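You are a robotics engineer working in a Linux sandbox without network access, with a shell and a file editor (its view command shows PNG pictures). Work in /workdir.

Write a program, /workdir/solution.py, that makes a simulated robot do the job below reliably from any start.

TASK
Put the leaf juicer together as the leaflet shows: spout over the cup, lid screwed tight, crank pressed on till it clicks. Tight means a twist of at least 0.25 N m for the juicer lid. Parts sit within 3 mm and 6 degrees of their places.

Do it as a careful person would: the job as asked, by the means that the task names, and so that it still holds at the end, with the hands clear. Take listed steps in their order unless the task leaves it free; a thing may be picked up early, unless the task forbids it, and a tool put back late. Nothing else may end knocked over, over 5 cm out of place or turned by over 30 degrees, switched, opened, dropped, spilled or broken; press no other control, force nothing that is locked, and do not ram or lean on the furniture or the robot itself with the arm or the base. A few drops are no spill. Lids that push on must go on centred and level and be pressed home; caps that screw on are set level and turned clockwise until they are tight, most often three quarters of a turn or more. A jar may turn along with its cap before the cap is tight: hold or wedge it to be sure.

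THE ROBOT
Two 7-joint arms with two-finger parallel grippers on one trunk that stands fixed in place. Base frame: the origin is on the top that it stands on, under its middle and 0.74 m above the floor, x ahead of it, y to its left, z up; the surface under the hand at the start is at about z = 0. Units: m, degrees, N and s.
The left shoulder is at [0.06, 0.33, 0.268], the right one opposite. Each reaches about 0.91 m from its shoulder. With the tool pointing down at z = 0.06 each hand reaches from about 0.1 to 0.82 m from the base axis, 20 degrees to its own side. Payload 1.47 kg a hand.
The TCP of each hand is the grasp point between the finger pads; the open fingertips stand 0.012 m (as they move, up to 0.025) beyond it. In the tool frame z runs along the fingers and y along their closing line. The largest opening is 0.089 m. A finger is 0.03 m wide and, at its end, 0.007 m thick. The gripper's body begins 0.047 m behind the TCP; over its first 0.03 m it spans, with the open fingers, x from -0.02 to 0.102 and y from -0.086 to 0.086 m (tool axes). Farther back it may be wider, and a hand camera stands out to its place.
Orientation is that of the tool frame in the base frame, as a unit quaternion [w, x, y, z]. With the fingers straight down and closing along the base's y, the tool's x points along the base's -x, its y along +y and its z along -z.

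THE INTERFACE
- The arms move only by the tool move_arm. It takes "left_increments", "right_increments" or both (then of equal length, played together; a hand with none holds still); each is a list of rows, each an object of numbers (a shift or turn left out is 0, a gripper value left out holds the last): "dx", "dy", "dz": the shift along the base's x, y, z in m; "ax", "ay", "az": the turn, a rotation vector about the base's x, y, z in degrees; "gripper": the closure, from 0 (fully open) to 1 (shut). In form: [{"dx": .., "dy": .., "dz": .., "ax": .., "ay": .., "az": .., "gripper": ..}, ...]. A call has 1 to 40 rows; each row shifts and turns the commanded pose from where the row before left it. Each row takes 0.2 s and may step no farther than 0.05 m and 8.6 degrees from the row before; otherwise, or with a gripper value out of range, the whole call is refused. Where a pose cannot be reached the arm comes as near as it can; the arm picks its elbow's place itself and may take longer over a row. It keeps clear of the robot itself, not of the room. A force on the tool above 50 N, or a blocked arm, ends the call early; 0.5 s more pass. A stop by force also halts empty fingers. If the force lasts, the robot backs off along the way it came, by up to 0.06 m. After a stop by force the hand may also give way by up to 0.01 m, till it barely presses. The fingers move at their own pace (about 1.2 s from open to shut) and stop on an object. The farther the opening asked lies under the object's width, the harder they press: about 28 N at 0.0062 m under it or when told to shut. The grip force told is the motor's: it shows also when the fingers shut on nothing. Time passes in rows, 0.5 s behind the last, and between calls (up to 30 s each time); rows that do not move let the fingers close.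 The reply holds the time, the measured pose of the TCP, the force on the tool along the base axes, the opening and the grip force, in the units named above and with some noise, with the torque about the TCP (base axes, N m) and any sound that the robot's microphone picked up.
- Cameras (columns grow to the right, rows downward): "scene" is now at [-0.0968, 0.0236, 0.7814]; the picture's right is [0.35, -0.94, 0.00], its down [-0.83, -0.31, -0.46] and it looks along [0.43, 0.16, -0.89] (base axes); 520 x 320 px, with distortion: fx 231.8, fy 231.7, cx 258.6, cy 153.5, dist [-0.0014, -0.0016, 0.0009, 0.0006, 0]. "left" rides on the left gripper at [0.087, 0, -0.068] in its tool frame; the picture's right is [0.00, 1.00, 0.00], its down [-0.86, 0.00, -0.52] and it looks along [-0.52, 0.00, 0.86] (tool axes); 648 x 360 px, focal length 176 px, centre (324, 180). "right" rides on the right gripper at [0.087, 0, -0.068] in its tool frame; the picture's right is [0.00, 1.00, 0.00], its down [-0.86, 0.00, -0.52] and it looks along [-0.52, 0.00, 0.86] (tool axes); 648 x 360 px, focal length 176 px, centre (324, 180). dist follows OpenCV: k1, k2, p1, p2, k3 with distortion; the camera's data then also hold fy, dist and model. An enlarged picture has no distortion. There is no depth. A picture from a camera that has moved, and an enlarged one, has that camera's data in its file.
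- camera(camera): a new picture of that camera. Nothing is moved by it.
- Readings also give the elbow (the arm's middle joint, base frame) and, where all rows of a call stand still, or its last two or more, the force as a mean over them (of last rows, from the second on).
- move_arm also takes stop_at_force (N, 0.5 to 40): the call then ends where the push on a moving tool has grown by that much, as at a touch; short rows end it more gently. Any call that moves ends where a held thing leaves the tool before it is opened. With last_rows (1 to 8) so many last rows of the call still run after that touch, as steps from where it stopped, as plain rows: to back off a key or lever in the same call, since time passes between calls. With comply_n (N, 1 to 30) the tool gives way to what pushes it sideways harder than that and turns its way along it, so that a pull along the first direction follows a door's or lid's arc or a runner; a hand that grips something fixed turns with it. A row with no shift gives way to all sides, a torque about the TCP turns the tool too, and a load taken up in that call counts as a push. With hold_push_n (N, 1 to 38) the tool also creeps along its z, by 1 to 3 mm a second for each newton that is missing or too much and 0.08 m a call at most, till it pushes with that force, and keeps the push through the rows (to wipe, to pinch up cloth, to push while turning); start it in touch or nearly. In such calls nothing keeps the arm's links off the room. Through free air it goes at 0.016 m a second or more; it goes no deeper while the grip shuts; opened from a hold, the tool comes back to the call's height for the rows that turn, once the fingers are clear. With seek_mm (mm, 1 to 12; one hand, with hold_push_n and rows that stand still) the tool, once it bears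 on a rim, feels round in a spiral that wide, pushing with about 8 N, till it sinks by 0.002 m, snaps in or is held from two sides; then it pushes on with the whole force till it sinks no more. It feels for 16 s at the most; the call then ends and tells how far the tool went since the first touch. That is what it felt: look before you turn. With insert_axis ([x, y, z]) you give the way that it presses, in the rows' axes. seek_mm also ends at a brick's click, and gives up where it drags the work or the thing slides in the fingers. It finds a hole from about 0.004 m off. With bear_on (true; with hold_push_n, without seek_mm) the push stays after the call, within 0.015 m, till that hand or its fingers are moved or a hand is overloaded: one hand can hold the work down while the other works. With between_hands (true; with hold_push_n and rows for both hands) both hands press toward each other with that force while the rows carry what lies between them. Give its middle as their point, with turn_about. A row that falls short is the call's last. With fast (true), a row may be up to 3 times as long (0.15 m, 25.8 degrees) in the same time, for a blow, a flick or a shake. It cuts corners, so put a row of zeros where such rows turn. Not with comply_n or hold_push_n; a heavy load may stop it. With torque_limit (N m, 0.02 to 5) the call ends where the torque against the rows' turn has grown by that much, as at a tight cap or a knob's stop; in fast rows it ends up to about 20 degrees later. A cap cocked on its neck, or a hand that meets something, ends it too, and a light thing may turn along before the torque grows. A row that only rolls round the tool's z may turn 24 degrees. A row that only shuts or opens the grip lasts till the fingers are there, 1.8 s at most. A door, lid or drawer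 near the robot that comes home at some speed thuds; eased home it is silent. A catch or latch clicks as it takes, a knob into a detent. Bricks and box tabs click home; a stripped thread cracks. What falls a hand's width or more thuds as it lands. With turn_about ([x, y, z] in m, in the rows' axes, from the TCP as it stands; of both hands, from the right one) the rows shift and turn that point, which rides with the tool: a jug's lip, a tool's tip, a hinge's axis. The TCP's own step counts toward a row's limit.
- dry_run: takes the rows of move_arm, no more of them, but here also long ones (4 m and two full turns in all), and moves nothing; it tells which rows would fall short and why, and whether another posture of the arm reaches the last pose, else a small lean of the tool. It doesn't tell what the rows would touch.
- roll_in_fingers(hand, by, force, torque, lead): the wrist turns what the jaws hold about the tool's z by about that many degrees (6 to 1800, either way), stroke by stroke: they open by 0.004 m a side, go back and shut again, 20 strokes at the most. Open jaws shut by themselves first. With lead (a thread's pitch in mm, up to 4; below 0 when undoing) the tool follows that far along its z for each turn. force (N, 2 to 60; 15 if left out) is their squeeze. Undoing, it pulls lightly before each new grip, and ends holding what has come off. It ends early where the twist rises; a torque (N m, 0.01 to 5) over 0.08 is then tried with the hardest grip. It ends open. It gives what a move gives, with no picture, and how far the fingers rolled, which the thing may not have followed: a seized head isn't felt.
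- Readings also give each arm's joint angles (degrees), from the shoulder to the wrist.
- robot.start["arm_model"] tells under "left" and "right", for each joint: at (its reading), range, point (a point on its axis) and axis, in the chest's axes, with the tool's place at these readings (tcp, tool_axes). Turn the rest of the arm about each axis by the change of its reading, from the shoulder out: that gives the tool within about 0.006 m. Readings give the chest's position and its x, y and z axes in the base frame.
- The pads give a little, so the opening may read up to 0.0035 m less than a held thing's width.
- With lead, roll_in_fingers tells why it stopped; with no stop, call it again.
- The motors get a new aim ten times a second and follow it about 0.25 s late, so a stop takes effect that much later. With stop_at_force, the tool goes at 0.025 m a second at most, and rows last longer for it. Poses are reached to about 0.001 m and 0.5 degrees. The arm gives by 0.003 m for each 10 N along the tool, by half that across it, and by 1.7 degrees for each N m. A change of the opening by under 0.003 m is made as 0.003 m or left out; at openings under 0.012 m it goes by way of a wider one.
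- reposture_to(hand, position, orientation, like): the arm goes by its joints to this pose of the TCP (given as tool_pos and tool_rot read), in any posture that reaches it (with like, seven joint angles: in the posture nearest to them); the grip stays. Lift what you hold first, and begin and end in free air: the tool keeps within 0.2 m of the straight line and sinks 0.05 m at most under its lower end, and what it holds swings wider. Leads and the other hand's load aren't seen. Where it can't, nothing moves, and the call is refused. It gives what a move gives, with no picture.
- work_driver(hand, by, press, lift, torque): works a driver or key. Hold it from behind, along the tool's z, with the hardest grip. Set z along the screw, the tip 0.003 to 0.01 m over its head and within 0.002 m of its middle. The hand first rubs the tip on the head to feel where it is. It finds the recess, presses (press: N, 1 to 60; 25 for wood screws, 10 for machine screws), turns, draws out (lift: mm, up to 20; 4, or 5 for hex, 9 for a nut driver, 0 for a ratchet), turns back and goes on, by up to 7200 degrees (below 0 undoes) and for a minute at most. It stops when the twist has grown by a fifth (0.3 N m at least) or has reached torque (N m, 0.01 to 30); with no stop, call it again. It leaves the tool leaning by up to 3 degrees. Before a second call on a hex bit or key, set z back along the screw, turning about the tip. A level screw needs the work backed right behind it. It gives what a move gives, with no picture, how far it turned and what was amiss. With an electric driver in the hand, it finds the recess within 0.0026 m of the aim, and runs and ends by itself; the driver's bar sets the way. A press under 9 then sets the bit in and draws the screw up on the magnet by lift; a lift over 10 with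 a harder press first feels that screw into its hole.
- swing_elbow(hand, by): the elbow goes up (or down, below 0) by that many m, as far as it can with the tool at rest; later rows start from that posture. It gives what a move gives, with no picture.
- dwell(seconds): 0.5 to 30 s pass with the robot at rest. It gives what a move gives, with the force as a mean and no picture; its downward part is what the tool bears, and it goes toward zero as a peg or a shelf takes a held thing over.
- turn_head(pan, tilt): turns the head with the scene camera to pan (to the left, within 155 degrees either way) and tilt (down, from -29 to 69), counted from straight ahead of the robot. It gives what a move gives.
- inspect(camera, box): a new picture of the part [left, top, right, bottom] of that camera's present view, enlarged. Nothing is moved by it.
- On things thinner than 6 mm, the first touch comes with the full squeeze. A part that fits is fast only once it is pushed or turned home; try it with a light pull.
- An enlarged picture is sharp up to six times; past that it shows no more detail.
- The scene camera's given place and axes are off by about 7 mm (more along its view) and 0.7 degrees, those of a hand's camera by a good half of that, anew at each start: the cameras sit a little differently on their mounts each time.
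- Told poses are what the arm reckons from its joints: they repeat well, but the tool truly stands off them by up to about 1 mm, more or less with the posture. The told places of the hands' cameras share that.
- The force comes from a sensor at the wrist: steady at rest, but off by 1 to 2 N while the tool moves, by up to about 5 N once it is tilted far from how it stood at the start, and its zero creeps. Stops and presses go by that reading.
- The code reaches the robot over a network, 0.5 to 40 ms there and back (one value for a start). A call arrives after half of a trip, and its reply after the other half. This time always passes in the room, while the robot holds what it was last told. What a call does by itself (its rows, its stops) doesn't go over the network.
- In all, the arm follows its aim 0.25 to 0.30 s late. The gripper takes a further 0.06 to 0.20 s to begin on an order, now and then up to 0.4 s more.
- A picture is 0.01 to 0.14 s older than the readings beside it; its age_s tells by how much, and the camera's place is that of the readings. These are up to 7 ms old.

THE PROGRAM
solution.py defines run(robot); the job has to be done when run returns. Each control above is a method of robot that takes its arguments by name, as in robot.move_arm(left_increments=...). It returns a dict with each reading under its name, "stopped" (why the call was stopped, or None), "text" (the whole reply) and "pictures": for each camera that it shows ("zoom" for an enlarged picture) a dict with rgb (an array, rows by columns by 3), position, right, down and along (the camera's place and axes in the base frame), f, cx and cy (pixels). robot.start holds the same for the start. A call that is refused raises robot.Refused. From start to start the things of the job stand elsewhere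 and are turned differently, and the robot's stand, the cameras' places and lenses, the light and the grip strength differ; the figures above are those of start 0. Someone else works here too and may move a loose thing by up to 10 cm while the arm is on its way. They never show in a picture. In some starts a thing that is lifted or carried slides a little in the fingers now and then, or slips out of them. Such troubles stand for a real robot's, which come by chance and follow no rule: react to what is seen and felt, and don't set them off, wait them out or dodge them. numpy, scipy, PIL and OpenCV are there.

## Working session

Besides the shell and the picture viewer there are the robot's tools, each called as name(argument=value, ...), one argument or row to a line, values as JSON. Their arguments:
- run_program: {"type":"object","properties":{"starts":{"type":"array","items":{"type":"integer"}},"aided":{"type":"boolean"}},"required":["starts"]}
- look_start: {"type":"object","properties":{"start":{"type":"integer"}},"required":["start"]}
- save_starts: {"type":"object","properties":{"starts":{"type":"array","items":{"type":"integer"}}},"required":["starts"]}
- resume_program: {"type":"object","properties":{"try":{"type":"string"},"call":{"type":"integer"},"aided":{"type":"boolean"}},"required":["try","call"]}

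Start 0 reads:
clock: 0.0
left_tool_pos: [0.4088, 0.4934, 0.2935]
left_tool_rot: [0.0, 0.001, 1.0, -0.001]
left_ft_force: [0.0, 0.0, 0.0]
left_moment: [0.0, 0.0, 0.0]
left_opening: 0.0888
left_grasp_force: 0.1
left_joint angles: [-62.1, -21.8, 31.4, 124.3, 11.7, 74.8, 144.3]
left_elbow: [0.0532, 0.258, 0.557]
right_tool_pos: [0.3867, 0.0656, 0.3649]
right_tool_rot: [0.001, 0.0, 1.0, 0.0]
right_ft_force: [0.0, 0.0, 0.0]
right_moment: [0.0, 0.0, 0.0]
right_opening: 0.0888
right_grasp_force: 0.0
right_joint angles: [46.8, 7.5, 4.1, 85.4, -0.6, 87.0, -129.1]
right_elbow: [0.1189, -0.2619, 0.5522]
chest position: [0.0, -0.0, 0.2681]
chest axes: [[1.0, 0.0, 0.0], [0.0, 1.0, 0.0], [0.0, 0.0, 1.0]]
head pan, tilt: [20.5, 62.6]
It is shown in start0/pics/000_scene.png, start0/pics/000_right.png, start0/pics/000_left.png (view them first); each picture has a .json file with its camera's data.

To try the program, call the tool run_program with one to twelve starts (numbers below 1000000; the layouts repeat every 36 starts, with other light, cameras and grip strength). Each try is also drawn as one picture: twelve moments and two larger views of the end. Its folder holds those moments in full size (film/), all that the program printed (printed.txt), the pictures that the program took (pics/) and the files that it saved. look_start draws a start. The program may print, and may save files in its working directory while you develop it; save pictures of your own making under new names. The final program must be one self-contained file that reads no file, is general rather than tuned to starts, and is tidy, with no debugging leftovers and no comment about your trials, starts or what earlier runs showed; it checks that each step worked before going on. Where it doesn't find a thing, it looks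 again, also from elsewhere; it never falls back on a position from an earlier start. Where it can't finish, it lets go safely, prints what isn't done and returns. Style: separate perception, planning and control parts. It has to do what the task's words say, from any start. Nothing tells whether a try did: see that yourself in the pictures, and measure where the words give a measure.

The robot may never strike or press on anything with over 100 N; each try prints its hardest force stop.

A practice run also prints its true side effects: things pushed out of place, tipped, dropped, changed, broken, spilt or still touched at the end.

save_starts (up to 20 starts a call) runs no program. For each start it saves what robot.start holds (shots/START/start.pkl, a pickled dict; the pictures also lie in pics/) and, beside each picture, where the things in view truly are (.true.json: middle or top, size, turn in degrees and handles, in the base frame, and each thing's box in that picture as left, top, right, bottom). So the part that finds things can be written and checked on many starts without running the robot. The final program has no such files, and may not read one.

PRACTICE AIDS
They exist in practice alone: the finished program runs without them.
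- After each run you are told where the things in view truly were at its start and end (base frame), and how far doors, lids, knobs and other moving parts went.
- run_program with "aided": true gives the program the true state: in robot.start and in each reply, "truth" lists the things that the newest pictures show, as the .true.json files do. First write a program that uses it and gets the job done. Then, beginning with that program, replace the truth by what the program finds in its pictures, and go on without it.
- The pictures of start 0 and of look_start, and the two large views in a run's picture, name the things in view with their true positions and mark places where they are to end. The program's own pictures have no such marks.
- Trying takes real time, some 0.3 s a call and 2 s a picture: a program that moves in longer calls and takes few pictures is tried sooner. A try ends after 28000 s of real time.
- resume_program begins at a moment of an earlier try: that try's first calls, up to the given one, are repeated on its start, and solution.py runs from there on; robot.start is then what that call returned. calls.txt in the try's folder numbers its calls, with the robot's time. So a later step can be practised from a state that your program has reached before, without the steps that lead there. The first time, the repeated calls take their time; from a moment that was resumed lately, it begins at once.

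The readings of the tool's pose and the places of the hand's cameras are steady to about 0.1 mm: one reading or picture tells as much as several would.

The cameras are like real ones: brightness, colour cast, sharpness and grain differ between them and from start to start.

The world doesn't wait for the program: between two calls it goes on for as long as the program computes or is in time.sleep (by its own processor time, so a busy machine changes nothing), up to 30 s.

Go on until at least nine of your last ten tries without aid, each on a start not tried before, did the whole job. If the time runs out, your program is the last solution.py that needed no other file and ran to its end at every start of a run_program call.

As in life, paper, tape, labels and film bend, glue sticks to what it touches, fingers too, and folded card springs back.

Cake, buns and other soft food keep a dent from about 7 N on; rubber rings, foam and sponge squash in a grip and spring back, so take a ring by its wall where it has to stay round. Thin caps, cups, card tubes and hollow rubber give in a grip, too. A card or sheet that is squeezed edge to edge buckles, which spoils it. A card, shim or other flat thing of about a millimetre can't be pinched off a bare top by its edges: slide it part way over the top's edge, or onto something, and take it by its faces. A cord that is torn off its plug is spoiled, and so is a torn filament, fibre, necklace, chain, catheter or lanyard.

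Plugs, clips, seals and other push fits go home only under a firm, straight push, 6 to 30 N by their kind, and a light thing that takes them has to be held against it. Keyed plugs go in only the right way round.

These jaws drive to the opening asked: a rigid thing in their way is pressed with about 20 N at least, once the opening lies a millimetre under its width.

```bash
cd /workdir; ls -laR . | head -50; cat start0/pics/*.json; nproc; free -g; python3 -V; pip list 2>/dev/null
```

```text
.:
total 16
drwxr-xr-x  4 agent agent 4096 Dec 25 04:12 .
drwxr-xr-x 22 root  root  4096 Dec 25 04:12 ..
drwxr-xr-x  2 agent agent 4096 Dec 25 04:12 pics
drwxr-xr-x  3 agent agent 4096 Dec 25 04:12 start0

./pics:
total 8
drwxr-xr-x 2 agent agent 4096 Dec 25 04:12 .
drwxr-xr-x 4 agent agent 4096 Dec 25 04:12 ..

./start0:
total 12
drwxr-xr-x 3 agent agent 4096 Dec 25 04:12 .
drwxr-xr-x 4 agent agent 4096 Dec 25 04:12 ..
drwxr-xr-x 2 agent agent 4096 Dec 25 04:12 pics

./start0/pics:
total 960
drwxr-xr-x 2 agent agent   4096 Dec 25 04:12 .
drwxr-xr-x 3 agent agent   4096 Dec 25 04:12 ..
-rw-r--r-- 1 agent agent    192 Jan  1  1970 000_left.json
-rw-r--r-- 1 agent agent 350761 Jan  1  1970 000_left.png
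-rw-r--r-- 1 agent agent    194 Jan  1  1970 000_right.json
-rw-r--r-- 1 agent agent 334080 Jan  1  1970 000_right.png
-rw-r--r-- 1 agent agent    278 Jan  1  1970 000_scene.json
-rw-r--r-- 1 agent agent 271741 Jan  1  1970 000_scene.png
{"position": [0.3226, 0.4928, 0.3618], "right": [0.001, 1.0, -0.0013], "down": [0.856, -0.0003, 0.517], "along": [0.517, -0.0016, -0.856], "f": 176.2, "cx": 324.0, "cy": 180.0, "age_s": 0.023}{"position": [0.2994, 0.0645, 0.4327], "right": [0.0006, 1.0, 0.0005], "down": [0.8558, -0.0008, 0.5172], "along": [0.5172, 0.0001, -0.8558], "f": 176.2, "cx": 324.0, "cy": 180.0, "age_s": 0.03}{"position": [-0.0968, 0.0236, 0.7814], "right": [0.3496, -0.9369, 0.0], "down": [-0.8315, -0.3102, -0.4609], "along": [0.4318, 0.1611, -0.8875], "f": 231.8, "cx": 258.6, "cy": 153.5, "fy": 231.7, "dist": [-0.0014, -0.0016, 0.0009, 0.0006, 0], "model": "radial", "age_s": 0.025}2
               total        used        free      shared  buff/cache   available
Mem:               3           0           3           0           0           3
Swap:              0           0           0
Python 3.13.15
```

View /workdir/start0/pics/000_scene.png

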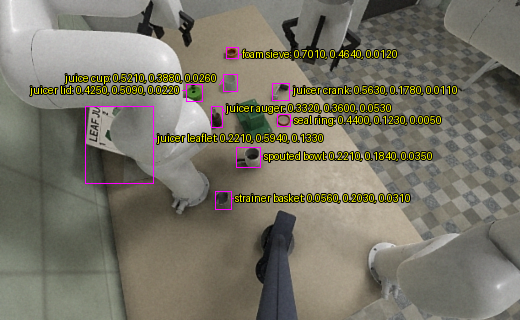

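View /workdir/start0/pics/000_right.png

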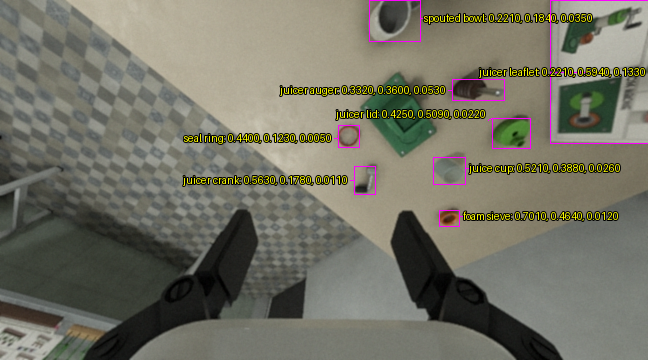

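View /workdir/start0/pics/000_left.png

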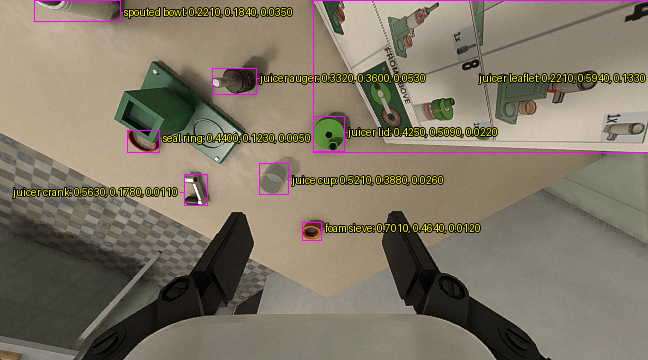

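save_starts(
  starts=[0,1,2,3,4,5,6,7,8,9,10,11,12,13,14,15,16,17],
)

```text
shots/0: start.pkl, pics/000_scene.true.json, pics/000_right.true.json, pics/000_left.true.json
shots/1: start.pkl, pics/000_scene.true.json, pics/000_right.true.json, pics/000_left.true.json
shots/2: start.pkl, pics/000_scene.true.json, pics/000_right.true.json, pics/000_left.true.json
shots/3: start.pkl, pics/000_scene.true.json, pics/000_right.true.json, pics/000_left.true.json
shots/4: start.pkl, pics/000_scene.true.json, pics/000_right.true.json, pics/000_left.true.json
shots/5: start.pkl, pics/000_scene.true.json, pics/000_right.true.json, pics/000_left.true.json
shots/6: start.pkl, pics/000_scene.true.json, pics/000_right.true.json, pics/000_left.true.json
shots/7: start.pkl, pics/000_scene.true.json, pics/000_right.true.json, pics/000_left.true.json
shots/8: start.pkl, pics/000_scene.true.json, pics/000_right.true.json, pics/000_left.true.json
shots/9: start.pkl, pics/000_scene.true.json, pics/000_right.true.json, pics/000_left.true.json
shots/10: start.pkl, pics/000_scene.true.json, pics/000_right.true.json, pics/000_left.true.json
shots/11: start.pkl, pics/000_scene.true.json, pics/000_right.true.json, pics/000_left.true.json
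shots/12: start.pkl, pics/000_scene.true.json, pics/000_right.true.json, pics/000_left.true.json
shots/13: start.pkl, pics/000_scene.true.json, pics/000_right.true.json, pics/000_left.true.json
shots/14: start.pkl, pics/000_scene.true.json, pics/000_right.true.json, pics/000_left.true.json
shots/15: start.pkl, pics/000_scene.true.json, pics/000_right.true.json, pics/000_left.true.json
shots/16: start.pkl, pics/000_scene.true.json, pics/000_right.true.json, pics/000_left.true.json
shots/17: start.pkl, pics/000_scene.true.json, pics/000_right.true.json, pics/000_left.true.json
```

look_start(
  start=1,
)

```text
clock: 0.0
left_tool_pos: [0.4996, -0.0085, 0.3181]
left_tool_rot: [0.0, 0.001, 1.0, 0.0]
left_ft_force: [0.0, 0.0, 0.0]
left_moment: [0.0, 0.0, 0.0]
left_opening: 0.0888
left_grasp_force: 0.2
left_joint angles: [19.6, 16.4, 22.0, 82.6, -6.1, 82.1, -138.5]
left_elbow: [0.1759, 0.268, 0.5349]
right_tool_pos: [0.3619, -0.5543, 0.32]
right_tool_rot: [-0.001, 0.001, 1.0, 0.0]
right_ft_force: [0.0, 0.0, 0.0]
right_moment: [0.0, 0.0, 0.0]
right_opening: 0.0888
right_grasp_force: 0.0
right_joint angles: [-50.3, -20.4, 11.5, 121.7, 4.0, 78.4, 139.8]
right_elbow: [0.0328, -0.282, 0.561]
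chest position: [-0.0, 0.0, 0.268]
chest axes: [[1.0, -0.0004, 0.0], [0.0004, 1.0, 0.0], [0.0, 0.0, 1.0]]
head pan, tilt: [-37.6, 59.1]
pictures: runs/002_start1/pics/000_scene.png, runs/002_start1/pics/000_right.png, runs/002_start1/pics/000_left.png
```

```bash
cd /workdir; ls -R shots/0 runs; for c in scene right left; do cat shots/0/pics/000_$c.true.json; echo; done; python3 -c "
import pickle
d=pickle.load(open('shots/0/start.pkl','rb'))
for k,v in d.items():
    if k=='pictures':
        for c,p in v.items(): print(c,{a:(b if a!='rgb' else b.shape) for a,b in p.items()})
    else: print(k,repr(v))
"; python3 -c "import cv2,scipy,numpy,PIL; print(cv2.__version__,scipy.__version__,numpy.__version__,PIL.__version__)"; python3 -c "import matplotlib" ; which gcc g++ cc
```

```text
runs:
002_start1

runs/002_start1:
pics

runs/002_start1/pics:
000_left.json
000_left.png
000_right.json
000_right.png
000_scene.json
000_scene.png

shots/0:
pics
start.pkl

shots/0/pics:
000_left.json
000_left.png
000_left.true.json
000_right.json
000_right.png
000_right.true.json
000_scene.json
000_scene.png
000_scene.true.json
{"time_s": 0.0, "things": [{"name": "juice cup", "centre": [0.521, 0.388, 0.026], "size": [0.052, 0.052, 0.052], "yaw": -133.0, "tilt": 0, "foot_top_z": [0.0, 0.052], "box": [223, 74, 237, 91]}, {"name": "foam sieve", "centre": [0.701, 0.464, 0.012], "size": [0.054, 0.053, 0.024], "yaw": 28.0, "tilt": 0, "foot_top_z": [0.0, 0.024], "box": [226, 47, 238, 58]}, {"name": "spouted bowl", "centre": [0.221, 0.184, 0.035], "size": [0.084, 0.052, 0.07], "yaw": 116.0, "tilt": 0, "foot_top_z": [0.0, 0.07], "box": [236, 147, 260, 167]}, {"name": "strainer basket", "centre": [0.056, 0.203, 0.031], "size": [0.044, 0.044, 0.061], "yaw": -150.0, "tilt": 0, "foot_top_z": [0.0, 0.061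], "box": [215, 191, 231, 209]}, {"name": "seal ring", "centre": [0.44, 0.123, 0.005], "size": [0.052, 0.051, 0.01], "yaw": 13.0, "tilt": 0, "foot_top_z": [0.0, 0.01], "box": [277, 114, 290, 126]}, {"name": "juicer auger", "centre": [0.332, 0.36, 0.053], "size": [0.036, 0.036, 0.105], "yaw": 9.0, "tilt": 0, "foot_top_z": [0.0, 0.105], "box": [211, 106, 222, 127]}, {"name": "juicer lid", "centre": [0.425, 0.509, 0.022], "size": [0.06, 0.06, 0.043], "yaw": -156.0, "tilt": 0, "foot_top_z": [0.0, 0.043], "box": [186, 84, 202, 101]}, {"name": "juicer crank", "centre": [0.563, 0.178, 0.011], "size": [0.087, 0.022, 0.042], "yaw": -4.0, "tilt": 90, "foot_top_z": [0.0, 0.022], "box": [272, 83, 289, 100]}, {"name": "juicer leaflet", "centre": [0.221, 0.594, 0.133], "size": [0.42, 0.193, 0.265], "yaw": 34.0, "tilt": 0, "foot_top_z": [0.0, 0.265], "box": [85, 106, 153, 183]}]}
{"time_s": 0.0, "things": [{"name": "juice cup", "centre": [0.521, 0.388, 0.026], "size": [0.052, 0.052, 0.052], "yaw": -133.0, "tilt": 0, "foot_top_z": [0.0, 0.052], "box": [433, 157, 465, 184]}, {"name": "foam sieve", "centre": [0.701, 0.464, 0.012], "size": [0.054, 0.053, 0.024], "yaw": 28.0, "tilt": 0, "foot_top_z": [0.0, 0.024], "box": [439, 210, 459, 226]}, {"name": "spouted bowl", "centre": [0.221, 0.184, 0.035], "size": [0.084, 0.052, 0.07], "yaw": 116.0, "tilt": 0, "foot_top_z": [0.0, 0.07], "box": [369, 0, 420, 41]}, {"name": "strainer basket", "centre": [0.056, 0.203, 0.031], "size": [0.044, 0.044, 0.061], "yaw": -150.0, "tilt": 0, "foot_top_z": [0.0, 0.061]}, {"name": "seal ring", "centre": [0.44, 0.123, 0.005], "size": [0.052, 0.051, 0.01], "yaw": 13.0, "tilt": 0, "foot_top_z": [0.0, 0.01], "box": [338, 125, 359, 147]}, {"name": "juicer auger", "centre": [0.332, 0.36, 0.053], "size": [0.036, 0.036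, 0.105], "yaw": 9.0, "tilt": 0, "foot_top_z": [0.0, 0.105], "box": [452, 79, 504, 100]}, {"name": "juicer lid", "centre": [0.425, 0.509, 0.022], "size": [0.06, 0.06, 0.043], "yaw": -156.0, "tilt": 0, "foot_top_z": [0.0, 0.043], "box": [492, 118, 530, 148]}, {"name": "juicer crank", "centre": [0.563, 0.178, 0.011], "size": [0.087, 0.022, 0.042], "yaw": -4.0, "tilt": 90, "foot_top_z": [0.0, 0.022], "box": [354, 166, 375, 194]}, {"name": "juicer leaflet", "centre": [0.221, 0.594, 0.133], "size": [0.42, 0.193, 0.265], "yaw": 34.0, "tilt": 0, "foot_top_z": [0.0, 0.265], "box": [550, 0, 648, 143]}]}
{"time_s": 0.0, "things": [{"name": "juice cup", "centre": [0.521, 0.388, 0.026], "size": [0.052, 0.052, 0.052], "yaw": -133.0, "tilt": 0, "foot_top_z": [0.0, 0.052], "box": [259, 163, 288, 194]}, {"name": "foam sieve", "centre": [0.701, 0.464, 0.012], "size": [0.054, 0.053, 0.024], "yaw": 28.0, "tilt": 0, "foot_top_z": [0.0, 0.024], "box": [302, 222, 321, 240]}, {"name": "spouted bowl", "centre": [0.221, 0.184, 0.035], "size": [0.084, 0.052, 0.07], "yaw": 116.0, "tilt": 0, "foot_top_z": [0.0, 0.07], "box": [34, 0, 120, 21]}, {"name": "strainer basket", "centre": [0.056, 0.203, 0.031], "size": [0.044, 0.044, 0.061], "yaw": -150.0, "tilt": 0, "foot_top_z": [0.0, 0.061]}, {"name": "seal ring", "centre": [0.44, 0.123, 0.005], "size": [0.052, 0.051, 0.01], "yaw": 13.0, "tilt": 0, "foot_top_z": [0.0, 0.01], "box": [127, 130, 159, 152]}, {"name": "juicer auger", "centre": [0.332, 0.36, 0.053], "size": [0.036, 0.036, 0.105], "yaw": 9.0, "tilt": 0, "foot_top_z": [0.0, 0.105], "box": [212, 68, 256, 94]}, {"name": "juicer lid", "centre": [0.425, 0.509, 0.022], "size": [0.06, 0.06, 0.043], "yaw": -156.0, "tilt": 0, "foot_top_z": [0.0, 0.043], "box": [313, 116, 344, 151]}, {"name": "juicer crank",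 "centre": [0.563, 0.178, 0.011], "size": [0.087, 0.022, 0.042], "yaw": -4.0, "tilt": 90, "foot_top_z": [0.0, 0.022], "box": [184, 174, 207, 205]}, {"name": "juicer leaflet", "centre": [0.221, 0.594, 0.133], "size": [0.42, 0.193, 0.265], "yaw": 34.0, "tilt": 0, "foot_top_z": [0.0, 0.265], "box": [313, 0, 648, 152]}]}
stopped None
text 'clock: 0.0\nleft_tool_pos: [0.4088, 0.4934, 0.2935]\nleft_tool_rot: [0.0, 0.001, 1.0, -0.001]\nleft_ft_force: [0.0, 0.0, 0.0]\nleft_moment: [0.0, 0.0, 0.0]\nleft_opening: 0.0888\nleft_grasp_force: 0.1\nleft_joint angles: [-62.1, -21.8, 31.4, 124.3, 11.7, 74.8, 144.3]\nleft_elbow: [0.0532, 0.258, 0.557]\nright_tool_pos: [0.3867, 0.0656, 0.3649]\nright_tool_rot: [0.001, 0.0, 1.0, 0.0]\nright_ft_force: [0.0, 0.0, 0.0]\nright_moment: [0.0, 0.0, 0.0]\nright_opening: 0.0888\nright_grasp_force: 0.0\nright_joint angles: [46.8, 7.5, 4.1, 85.4, -0.6, 87.0, -129.1]\nright_elbow: [0.1189, -0.2619, 0.5522]\nchest position: [0.0, -0.0, 0.2681]\nchest axes: [[1.0, 0.0, 0.0], [0.0, 1.0, 0.0], [0.0, 0.0, 1.0]]\nhead pan, tilt: [20.5, 62.6]'
clock 0.0
left_tool_pos [0.4088, 0.4934, 0.2935]
left_tool_rot [0.0, 0.001, 1.0, -0.001]
left_ft_force [0.0, 0.0, 0.0]
left_moment [0.0, 0.0, 0.0]
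left_opening 0.0888
left_grasp_force 0.1
left_joint angles [-62.1, -21.8, 31.4, 124.3, 11.7, 74.8, 144.3]
left_elbow [0.0532, 0.258, 0.557]
right_tool_pos [0.3867, 0.0656, 0.3649]
right_tool_rot [0.001, 0.0, 1.0, 0.0]
right_ft_force [0.0, 0.0, 0.0]
right_moment [0.0, 0.0, 0.0]
right_opening 0.0888
right_grasp_force 0.0
right_joint angles [46.8, 7.5, 4.1, 85.4, -0.6, 87.0, -129.1]
right_elbow [0.1189, -0.2619, 0.5522]
chest position [0.0, -0.0, 0.2681]
chest axes [[1.0, 0.0, 0.0], [0.0, 1.0, 0.0], [0.0, 0.0, 1.0]]
head pan, tilt [20.5, 62.6]
scene {'position': array([-0.0968,  0.0236,  0.7814]), 'right': array([ 0.3496, -0.9369,  0.    ]), 'down': array([-0.8315, -0.3102, -0.4609]), 'along': array([ 0.4318,  0.1611, -0.8875]), 'f': 231.8, 'cx': 258.6, 'cy': 153.5, 'fy': 231.7, 'dist': array([-0.0014, -0.0016,  0.0009,  0.0006,  0.    ]), 'model': 'radial', 'age_s': 0.025, 'rgb': (320, 520, 3)}
right {'position': array([0.2994, 0.0645, 0.4327]), 'right': array([6.e-04, 1.e+00, 5.e-04]), 'down': array([ 8.558e-01, -8.000e-04,  5.172e-01]), 'along': array([ 5.172e-01,  1.000e-04, -8.558e-01]), 'f': 176.2, 'cx': 324.0, 'cy': 180.0, 'age_s': 0.03, 'rgb': (360, 648, 3)}
left {'position': array([0.3226, 0.4928, 0.3618]), 'right': array([ 0.001 ,  1.    , -0.0013]), 'down': array([ 8.56e-01, -3.00e-04,  5.17e-01]), 'along': array([ 0.517 , -0.0016, -0.856 ]), 'f': 176.2, 'cx': 324.0, 'cy': 180.0, 'age_s': 0.023, 'rgb': (360, 648, 3)}
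arm_model {'left': {'at': [-62.14, -21.77, 31.45, 124.29, 11.65, 74.81, 144.32], 'range': [[-175.0, 175.0], [-116.0, 118.0], [-175.0, 175.0], [-3.0, 181.0], [-175.0, 175.0], [-95.0, 178.0], [-175.0, 175.0]], 'point': [[0.06, 0.33, 0.0], [0.06, 0.33, 0.0], [0.0092, 0.2339, 0.2721], [0.0529, 0.2579, 0.2888], [0.3468, 0.4493, 0.2723], [0.3468, 0.4493, 0.2723], [0.4087, 0.4935, 0.1753]], 'axis': [[0.0, 0.0, -1.0], [-0.8841, 0.4673, 0.0], [0.1733, 0.3278, -0.9287], [-0.5278, 0.8271, 0.1935], [-0.7846, -0.5619, 0.2619], [-0.5826, 0.8128, -0.0014], [-0.0009, 0.0012, 1.0]], 'slides': [False, False, False, False, False, False, False], 'tcp': [0.4088, 0.4933, 0.0255], 'tool_axes': [[-1.0, 0.0009, -0.0009], [0.0009, 1.0, -0.0012], [0.0009, -0.0012, -1.0]]}, 'right': {'at': [46.75, 7.54, 4.09, 85.39, -0.57, 87.01, -129.12], 'range': [[-175.0, 175.0], [-116.0, 118.0], [-175.0, 175.0], [-3.0, 181.0], [-175.0, 175.0], [-95.0, 178.0], [-175.0, 175.0]], 'point': [[0.06, -0.33, 0.0], [0.06, -0.33, 0.0], [0.0863, -0.302, 0.2905], [0.1192, -0.2616, 0.2836], [0.3382, 0.0062, 0.3437], [0.3382, 0.0062, 0.3437], [0.3864, 0.0652, 0.2468]], 'axis': [[0.0, 0.0, 1.0], [-0.7284, 0.6852, 0.0], [0.0898, 0.0955, 0.9914], [-0.775, 0.6319, 0.0094], [0.6307, 0.7743, -0.0507], [-0.7754, 0.6315, -0.0006], [0.0013, 0.0007, -1.0]], 'slides': [False, False, False, False, False, False, False], 'tcp': [0.3866, 0.0653, 0.097], 'tool_axes': [[-1.0, 0.0008, -0.0013], [0.0008, 1.0, 0.0007], [0.0013, 0.0007, -1.0]]}}
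4.12.0 1.16.1 2.3.5 12.3.0Traceback (most recent call last):
  File "<string>", line 1, in <module>
    import matplotlib
ModuleNotFoundError: No module named 'matplotlib'
which: no gcc in (/usr/local/sbin:/usr/local/bin:/usr/sbin:/usr/bin:/sbin:/bin)
which: no g++ in (/usr/local/sbin:/usr/local/bin:/usr/sbin:/usr/bin:/sbin:/bin)
which: no cc in (/usr/local/sbin:/usr/local/bin:/usr/sbin:/usr/bin:/sbin:/bin)
```

View /workdir/runs/002_start1/pics/000_scene.png

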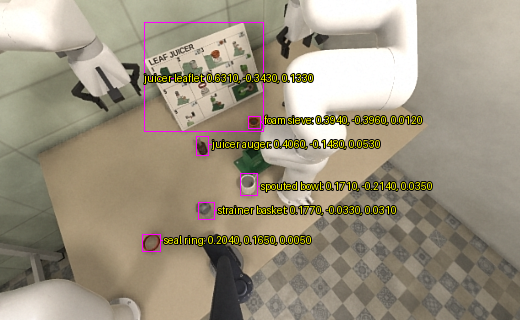

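save_starts(
  starts=[18,19,20,21,22,23,24,25,26,27,28,29,30,31,32,33,34,35],
)

```text
shots/18: start.pkl, pics/000_scene.true.json, pics/000_right.true.json, pics/000_left.true.json
shots/19: start.pkl, pics/000_scene.true.json, pics/000_right.true.json, pics/000_left.true.json
shots/20: start.pkl, pics/000_scene.true.json, pics/000_right.true.json, pics/000_left.true.json
shots/21: start.pkl, pics/000_scene.true.json, pics/000_right.true.json, pics/000_left.true.json
shots/22: start.pkl, pics/000_scene.true.json, pics/000_right.true.json, pics/000_left.true.json
shots/23: start.pkl, pics/000_scene.true.json, pics/000_right.true.json, pics/000_left.true.json
shots/24: start.pkl, pics/000_scene.true.json, pics/000_right.true.json, pics/000_left.true.json
shots/25: start.pkl, pics/000_scene.true.json, pics/000_right.true.json, pics/000_left.true.json
shots/26: start.pkl, pics/000_scene.true.json, pics/000_right.true.json, pics/000_left.true.json
shots/27: start.pkl, pics/000_scene.true.json, pics/000_right.true.json, pics/000_left.true.json
shots/28: start.pkl, pics/000_scene.true.json, pics/000_right.true.json, pics/000_left.true.json
shots/29: start.pkl, pics/000_scene.true.json, pics/000_right.true.json, pics/000_left.true.json
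shots/30: start.pkl, pics/000_scene.true.json, pics/000_right.true.json, pics/000_left.true.json
shots/31: start.pkl, pics/000_scene.true.json, pics/000_right.true.json, pics/000_left.true.json
shots/32: start.pkl, pics/000_scene.true.json, pics/000_right.true.json, pics/000_left.true.json
shots/33: start.pkl, pics/000_scene.true.json, pics/000_right.true.json, pics/000_left.true.json
shots/34: start.pkl, pics/000_scene.true.json, pics/000_right.true.json, pics/000_left.true.json
shots/35: start.pkl, pics/000_scene.true.json, pics/000_right.true.json, pics/000_left.true.json
```

```bash
cd /workdir; mkdir -p tmp; cat > tmp/sheet.py <<'E'
import pickle,json,numpy as np,cv2
for k in range(3):
    ims=[]
    for s in range(k*12,k*12+12):
        d=pickle.load(open(f'shots/{s}/start.pkl','rb'))
        im=d['pictures']['scene']['rgb'][:,:,::-1].copy()
        cv2.putText(im,str(s),(5,20),0,0.7,(0,0,255),2)
        ims.append(im)
    cv2.imwrite(f'tmp/sheet{k}.png',np.vstack([np.hstack(ims[i*3:i*3+3]) for i in range(4)]))
for s in range(36):
    th={}
    for c in ['scene','left','right']:
        for t in json.load(open(f'shots/{s}/pics/000_{c}.true.json'))['things']: th[t['name']]=t
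    d=pickle.load(open(f'shots/{s}/start.pkl','rb'))
    print(s,d['left_tool_pos'],d['right_tool_pos'],d['head pan, tilt'], d['chest position'])
    for n,t in th.items(): print('    ',n,t['centre'],t['size'],t['yaw'],t['tilt'])
E
python3 tmp/sheet.py > tmp/layouts.txt; head -120 tmp/layouts.txt
```

```text
0 [0.4088, 0.4934, 0.2935] [0.3867, 0.0656, 0.3649] [20.5, 62.6] [0.0, -0.0, 0.2681]
     juice cup [0.521, 0.388, 0.026] [0.052, 0.052, 0.052] -133.0 0
     foam sieve [0.701, 0.464, 0.012] [0.054, 0.053, 0.024] 28.0 0
     spouted bowl [0.221, 0.184, 0.035] [0.084, 0.052, 0.07] 116.0 0
     strainer basket [0.056, 0.203, 0.031] [0.044, 0.044, 0.061] -150.0 0
     seal ring [0.44, 0.123, 0.005] [0.052, 0.051, 0.01] 13.0 0
     juicer auger [0.332, 0.36, 0.053] [0.036, 0.036, 0.105] 9.0 0
     juicer lid [0.425, 0.509, 0.022] [0.06, 0.06, 0.043] -156.0 0
     juicer crank [0.563, 0.178, 0.011] [0.087, 0.022, 0.042] -4.0 90
     juicer leaflet [0.221, 0.594, 0.133] [0.42, 0.193, 0.265] 34.0 0
1 [0.4996, -0.0085, 0.3181] [0.3619, -0.5543, 0.32] [-37.6, 59.1] [-0.0, 0.0, 0.268]
     juice cup [0.168, -0.45, 0.026] [0.052, 0.052, 0.052] -176.0 0
     foam sieve [0.394, -0.396, 0.012] [0.054, 0.053, 0.024] 148.0 0
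     spouted bowl [0.171, -0.214, 0.035] [0.084, 0.052, 0.07] -64.0 0
     strainer basket [0.177, -0.033, 0.031] [0.044, 0.044, 0.061] -22.0 0
     seal ring [0.204, 0.165, 0.005] [0.052, 0.051, 0.01] -83.0 0
     juicer auger [0.406, -0.148, 0.053] [0.036, 0.036, 0.105] 13.0 0
     juicer lid [0.262, -0.661, 0.022] [0.06, 0.06, 0.043] 85.0 0
     juicer crank [0.401, -0.604, 0.011] [0.087, 0.022, 0.042] 121.0 90
     juicer leaflet [0.631, -0.343, 0.133] [0.42, 0.193, 0.265] -93.0 0
2 [0.3908, -0.0236, 0.3826] [0.3661, -0.5086, 0.3752] [-24.4, 59.5] [0.0002, 0.0001, 0.268]
     juice cup [0.27, -0.4, 0.026] [0.052, 0.052, 0.052] 47.0 0
     foam sieve [0.495, -0.309, 0.012] [0.054, 0.053, 0.024] 113.0 0
     spouted bowl [0.234, -0.106, 0.035] [0.084, 0.052, 0.07] 149.0 0
     strainer basket [0.089, -0.2, 0.031] [0.044, 0.044, 0.061] 90.0 0
     seal ring [0.274, -0.016, 0.005] [0.052, 0.051, 0.01] 148.0 0
     juicer auger [0.407, -0.138, 0.053] [0.036, 0.036, 0.105] -139.0 0
     juicer lid [0.464, -0.498, 0.022] [0.06, 0.06, 0.043] 40.0 0
     juicer crank [0.577, -0.552, 0.011] [0.087, 0.022, 0.042] 105.0 90
     juicer leaflet [0.594, -0.036, 0.133] [0.42, 0.193, 0.265] -55.0 0
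3 [0.4618, -0.0151, 0.3616] [0.4208, -0.4834, 0.2756] [-25.2, 67.7] [0.0, 0.0, 0.2679]
     juice cup [0.313, -0.181, 0.026] [0.052, 0.052, 0.052] -119.0 0
     foam sieve [0.304, -0.288, 0.012] [0.054, 0.053, 0.024] 7.0 0
     spouted bowl [0.177, -0.092, 0.035] [0.084, 0.052, 0.07] 123.0 0
     strainer basket [0.22, 0.027, 0.031] [0.044, 0.044, 0.061] -137.0 0
     seal ring [0.118, 0.189, 0.005] [0.052, 0.051, 0.01] 131.0 0
     juicer auger [0.228, 0.19, 0.053] [0.036, 0.036, 0.105] 140.0 0
     juicer lid [0.244, -0.511, 0.022] [0.06, 0.06, 0.043] 157.0 0
     juicer crank [0.194, -0.686, 0.011] [0.087, 0.022, 0.042] -117.0 90
     juicer leaflet [0.529, -0.234, 0.133] [0.42, 0.193, 0.265] -82.0 0
4 [0.4625, -0.0019, 0.3556] [0.3552, -0.3664, 0.3644] [-14.2, 64.2] [-0.0002, 0.0001, 0.268]
     juice cup [0.641, -0.305, 0.026] [0.052, 0.052, 0.052] -85.0 0
     foam sieve [0.435, -0.543, 0.012] [0.054, 0.053, 0.024] -51.0 0
     spouted bowl [0.386, -0.112, 0.035] [0.084, 0.052, 0.07] -61.0 0
     strainer basket [0.263, 0.009, 0.031] [0.044, 0.044, 0.061] 113.0 0
     seal ring [0.017, 0.145, 0.005] [0.052, 0.051, 0.01] 0.0 0
     juicer auger [0.092, 0.021, 0.053] [0.036, 0.036, 0.105] -64.0 0
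     juicer lid [0.496, -0.152, 0.022] [0.06, 0.06, 0.043] 63.0 0
     juicer crank [0.445, -0.368, 0.011] [0.087, 0.022, 0.042] 44.0 90
     juicer leaflet [0.59, 0.022, 0.133] [0.42, 0.193, 0.265] -48.0 0
5 [0.3682, 0.1309, 0.3246] [0.3385, -0.1982, 0.3712] [6.8, 67.3] [0.0002, -0.0001, 0.268]
     juice cup [0.093, -0.074, 0.026] [0.052, 0.052, 0.052] -159.0 0
     foam sieve [0.03, 0.105, 0.012] [0.054, 0.053, 0.024] -71.0 0
     spouted bowl [0.269, -0.179, 0.035] [0.084, 0.052, 0.07] 68.0 0
     strainer basket [0.513, -0.088, 0.031] [0.044, 0.044, 0.061] 157.0 0
     seal ring [0.368, -0.117, 0.005] [0.052, 0.051, 0.01] -23.0 0
     juicer auger [0.378, 0.046, 0.053] [0.036, 0.036, 0.105] 78.0 0
     juicer lid [0.109, 0.183, 0.022] [0.06, 0.06, 0.043] -130.0 0
     juicer crank [-0.044, 0.254, 0.011] [0.087, 0.022, 0.042] 138.0 90
6 [0.4623, -0.0251, 0.3518] [0.4138, -0.4894, 0.3108] [-26.1, 64.6] [-0.0001, 0.0001, 0.2678]
     juice cup [0.264, -0.458, 0.026] [0.052, 0.052, 0.052] -82.0 0
     foam sieve [0.379, -0.416, 0.012] [0.054, 0.053, 0.024] 23.0 0
     spouted bowl [0.442, -0.202, 0.035] [0.084, 0.052, 0.07] 87.0 0
     strainer basket [0.07, 0.066, 0.031] [0.044, 0.044, 0.061] -150.0 0
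     seal ring [0.261, 0.077, 0.005] [0.052, 0.051, 0.01] 109.0 0
     juicer auger [0.138, -0.077, 0.053] [0.036, 0.036, 0.105] 31.0 0
     juicer lid [0.555, -0.25, 0.022] [0.06, 0.06, 0.043] 1.0 0
     juicer crank [0.343, -0.574, 0.011] [0.087, 0.022, 0.042] 123.0 90
     juicer leaflet [0.563, -0.003, 0.133] [0.42, 0.193, 0.265] -41.0 0
7 [0.3838, -0.0772, 0.3429] [0.4137, -0.4369, 0.3502] [-13.7, 59.7] [-0.0001, 0.0, 0.2681]
     juice cup [0.334, -0.466, 0.026] [0.052, 0.052, 0.052] 103.0 0
     foam sieve [0.47, -0.239, 0.012] [0.054, 0.053, 0.024] 48.0 0
     spouted bowl [0.15, -0.197, 0.035] [0.084, 0.052, 0.07] -68.0 0
     strainer basket [0.242, -0.033, 0.031] [0.044, 0.044, 0.061] -53.0 0
     seal ring [0.135, 0.126, 0.005] [0.052, 0.051, 0.01] -60.0 0
     juicer auger [0.348, -0.1, 0.053] [0.036, 0.036, 0.105] -80.0 0
     juicer lid [0.685, -0.558, 0.022] [0.06, 0.06, 0.043] -150.0 0
     juicer crank [0.547, -0.467, 0.011] [0.087, 0.022, 0.042] 92.0 90
     juicer leaflet [0.616, -0.039, 0.133] [0.42, 0.193, 0.265] -28.0 0
8 [0.4106, 0.4919, 0.2888] [0.4628, -0.0156, 0.3421] [14.9, 65.6] [0.0, -0.0001, 0.268]
     juice cup [0.269, -0.122, 0.026] [0.052, 0.052, 0.052] -29.0 0
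     foam sieve [-0.027, 0.159, 0.012] [0.054, 0.053, 0.024] -90.0 0
     spouted bowl [0.361, 0.148, 0.035] [0.084, 0.052, 0.07] 50.0 0
     strainer basket [0.376, 0.413, 0.031] [0.044, 0.044, 0.061] -72.0 0
     seal ring [0.467, 0.397, 0.005] [0.052, 0.051, 0.01] 37.0 0
     juicer auger [0.472, 0.289, 0.053] [0.036, 0.036, 0.105] 102.0 0
     juicer lid [0.214, 0.077, 0.022] [0.06, 0.06, 0.043] -72.0 0
     juicer crank [0.077, -0.076, 0.011] [0.087, 0.022, 0.042] -125.0 90
     juicer leaflet [0.563, 0.023, 0.133] [0.42, 0.193, 0.265] -128.0 0
9 [0.3187, -0.034, 0.3851] [0.431, -0.4692, 0.3109] [-17.5, 60.8] [0.0, 0.0, 0.268]
     juice cup [0.71, -0.446, 0.026] [0.052, 0.052, 0.052] -78.0 0
     foam sieve [0.528, -0.509, 0.012] [0.054, 0.053, 0.024] 172.0 0
     spouted bowl [0.437, -0.199, 0.035] [0.084, 0.052, 0.07] 157.0 0
     strainer basket [0.228, 0.027, 0.031] [0.044, 0.044, 0.061] -25.0 0
     seal ring [0.041, -0.128, 0.005] [0.052, 0.051, 0.01] 27.0 0
     juicer auger [0.155, -0.052, 0.053] [0.036, 0.036, 0.105] -155.0 0
     juicer lid [0.541, -0.336, 0.022] [0.06, 0.06, 0.043] -70.0 0
     juicer crank [0.401, -0.433, 0.011] [0.087, 0.022, 0.042] 174.0 90
     juicer leaflet [0.561, -0.034, 0.133] [0.42, 0.193, 0.265] -49.0 0
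10 [0.3489, 0.4796, 0.3634] [0.39, 0.0347, 0.3109] [29.8, 63.5] [-0.0, 0.0001, 0.2678]
     juice cup [0.299, 0.068, 0.026] [0.052, 0.052, 0.052] 165.0 0
     foam sieve [0.099, 0.128, 0.012] [0.054, 0.053, 0.024] -104.0 0
     spouted bowl [0.329, 0.421, 0.035] [0.084, 0.052, 0.07] 4.0 0
     seal ring [0.207, 0.453, 0.005] [0.052, 0.051, 0.01] 50.0 0
     juicer auger [0.331, 0.557, 0.053] [0.036, 0.036, 0.105] -176.0 0
     juicer lid [0.008, 0.221, 0.022] [0.06, 0.06, 0.043] -107.0 0
     juicer crank [0.307, 0.322, 0.011] [0.087, 0.022, 0.042] 98.0 90
     juicer leaflet [0.519, 0.352, 0.133] [0.42, 0.193, 0.265] -99.0 0
11 [0.4626, -0.0022, 0.3521] [0.3864, -0.4729, 0.3536] [-21.4, 60.3] [-0.0, -0.0, 0.268]
     juice cup [0.282, -0.518, 0.026] [0.052, 0.052, 0.052] -109.0 0
     foam sieve [0.515, -0.28, 0.012] [0.054, 0.053, 0.024] -84.0 0
     spouted bowl [0.26, -0.067, 0.035] [0.084, 0.052, 0.07] 105.0 0
     strainer basket [0.174, -0.011, 0.031] [0.044, 0.044, 0.061] -171.0 0
     seal ring [0.25, -0.203, 0.005] [0.052, 0.051, 0.01] -146.0 0
     juicer auger [0.366, -0.115, 0.053] [0.036, 0.036, 0.105] -104.0 0
     juicer lid [0.548, -0.591, 0.022] [0.06, 0.06, 0.043] 21.0 0
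     juicer crank [0.165, -0.413, 0.011] [0.087, 0.022, 0.042] 164.0 90
     juicer leaflet [0.658, -0.141, 0.133] [0.42, 0.193, 0.265] -45.0 0
12 [0.351, 0.5361, 0.346] [0.3882, 0.0524, 0.328] [14.3, 59.6] [0.0002, 0.0, 0.268]
     juice cup [0.146, -0.01, 0.026] [0.052, 0.052, 0.052] 73.0 0
```

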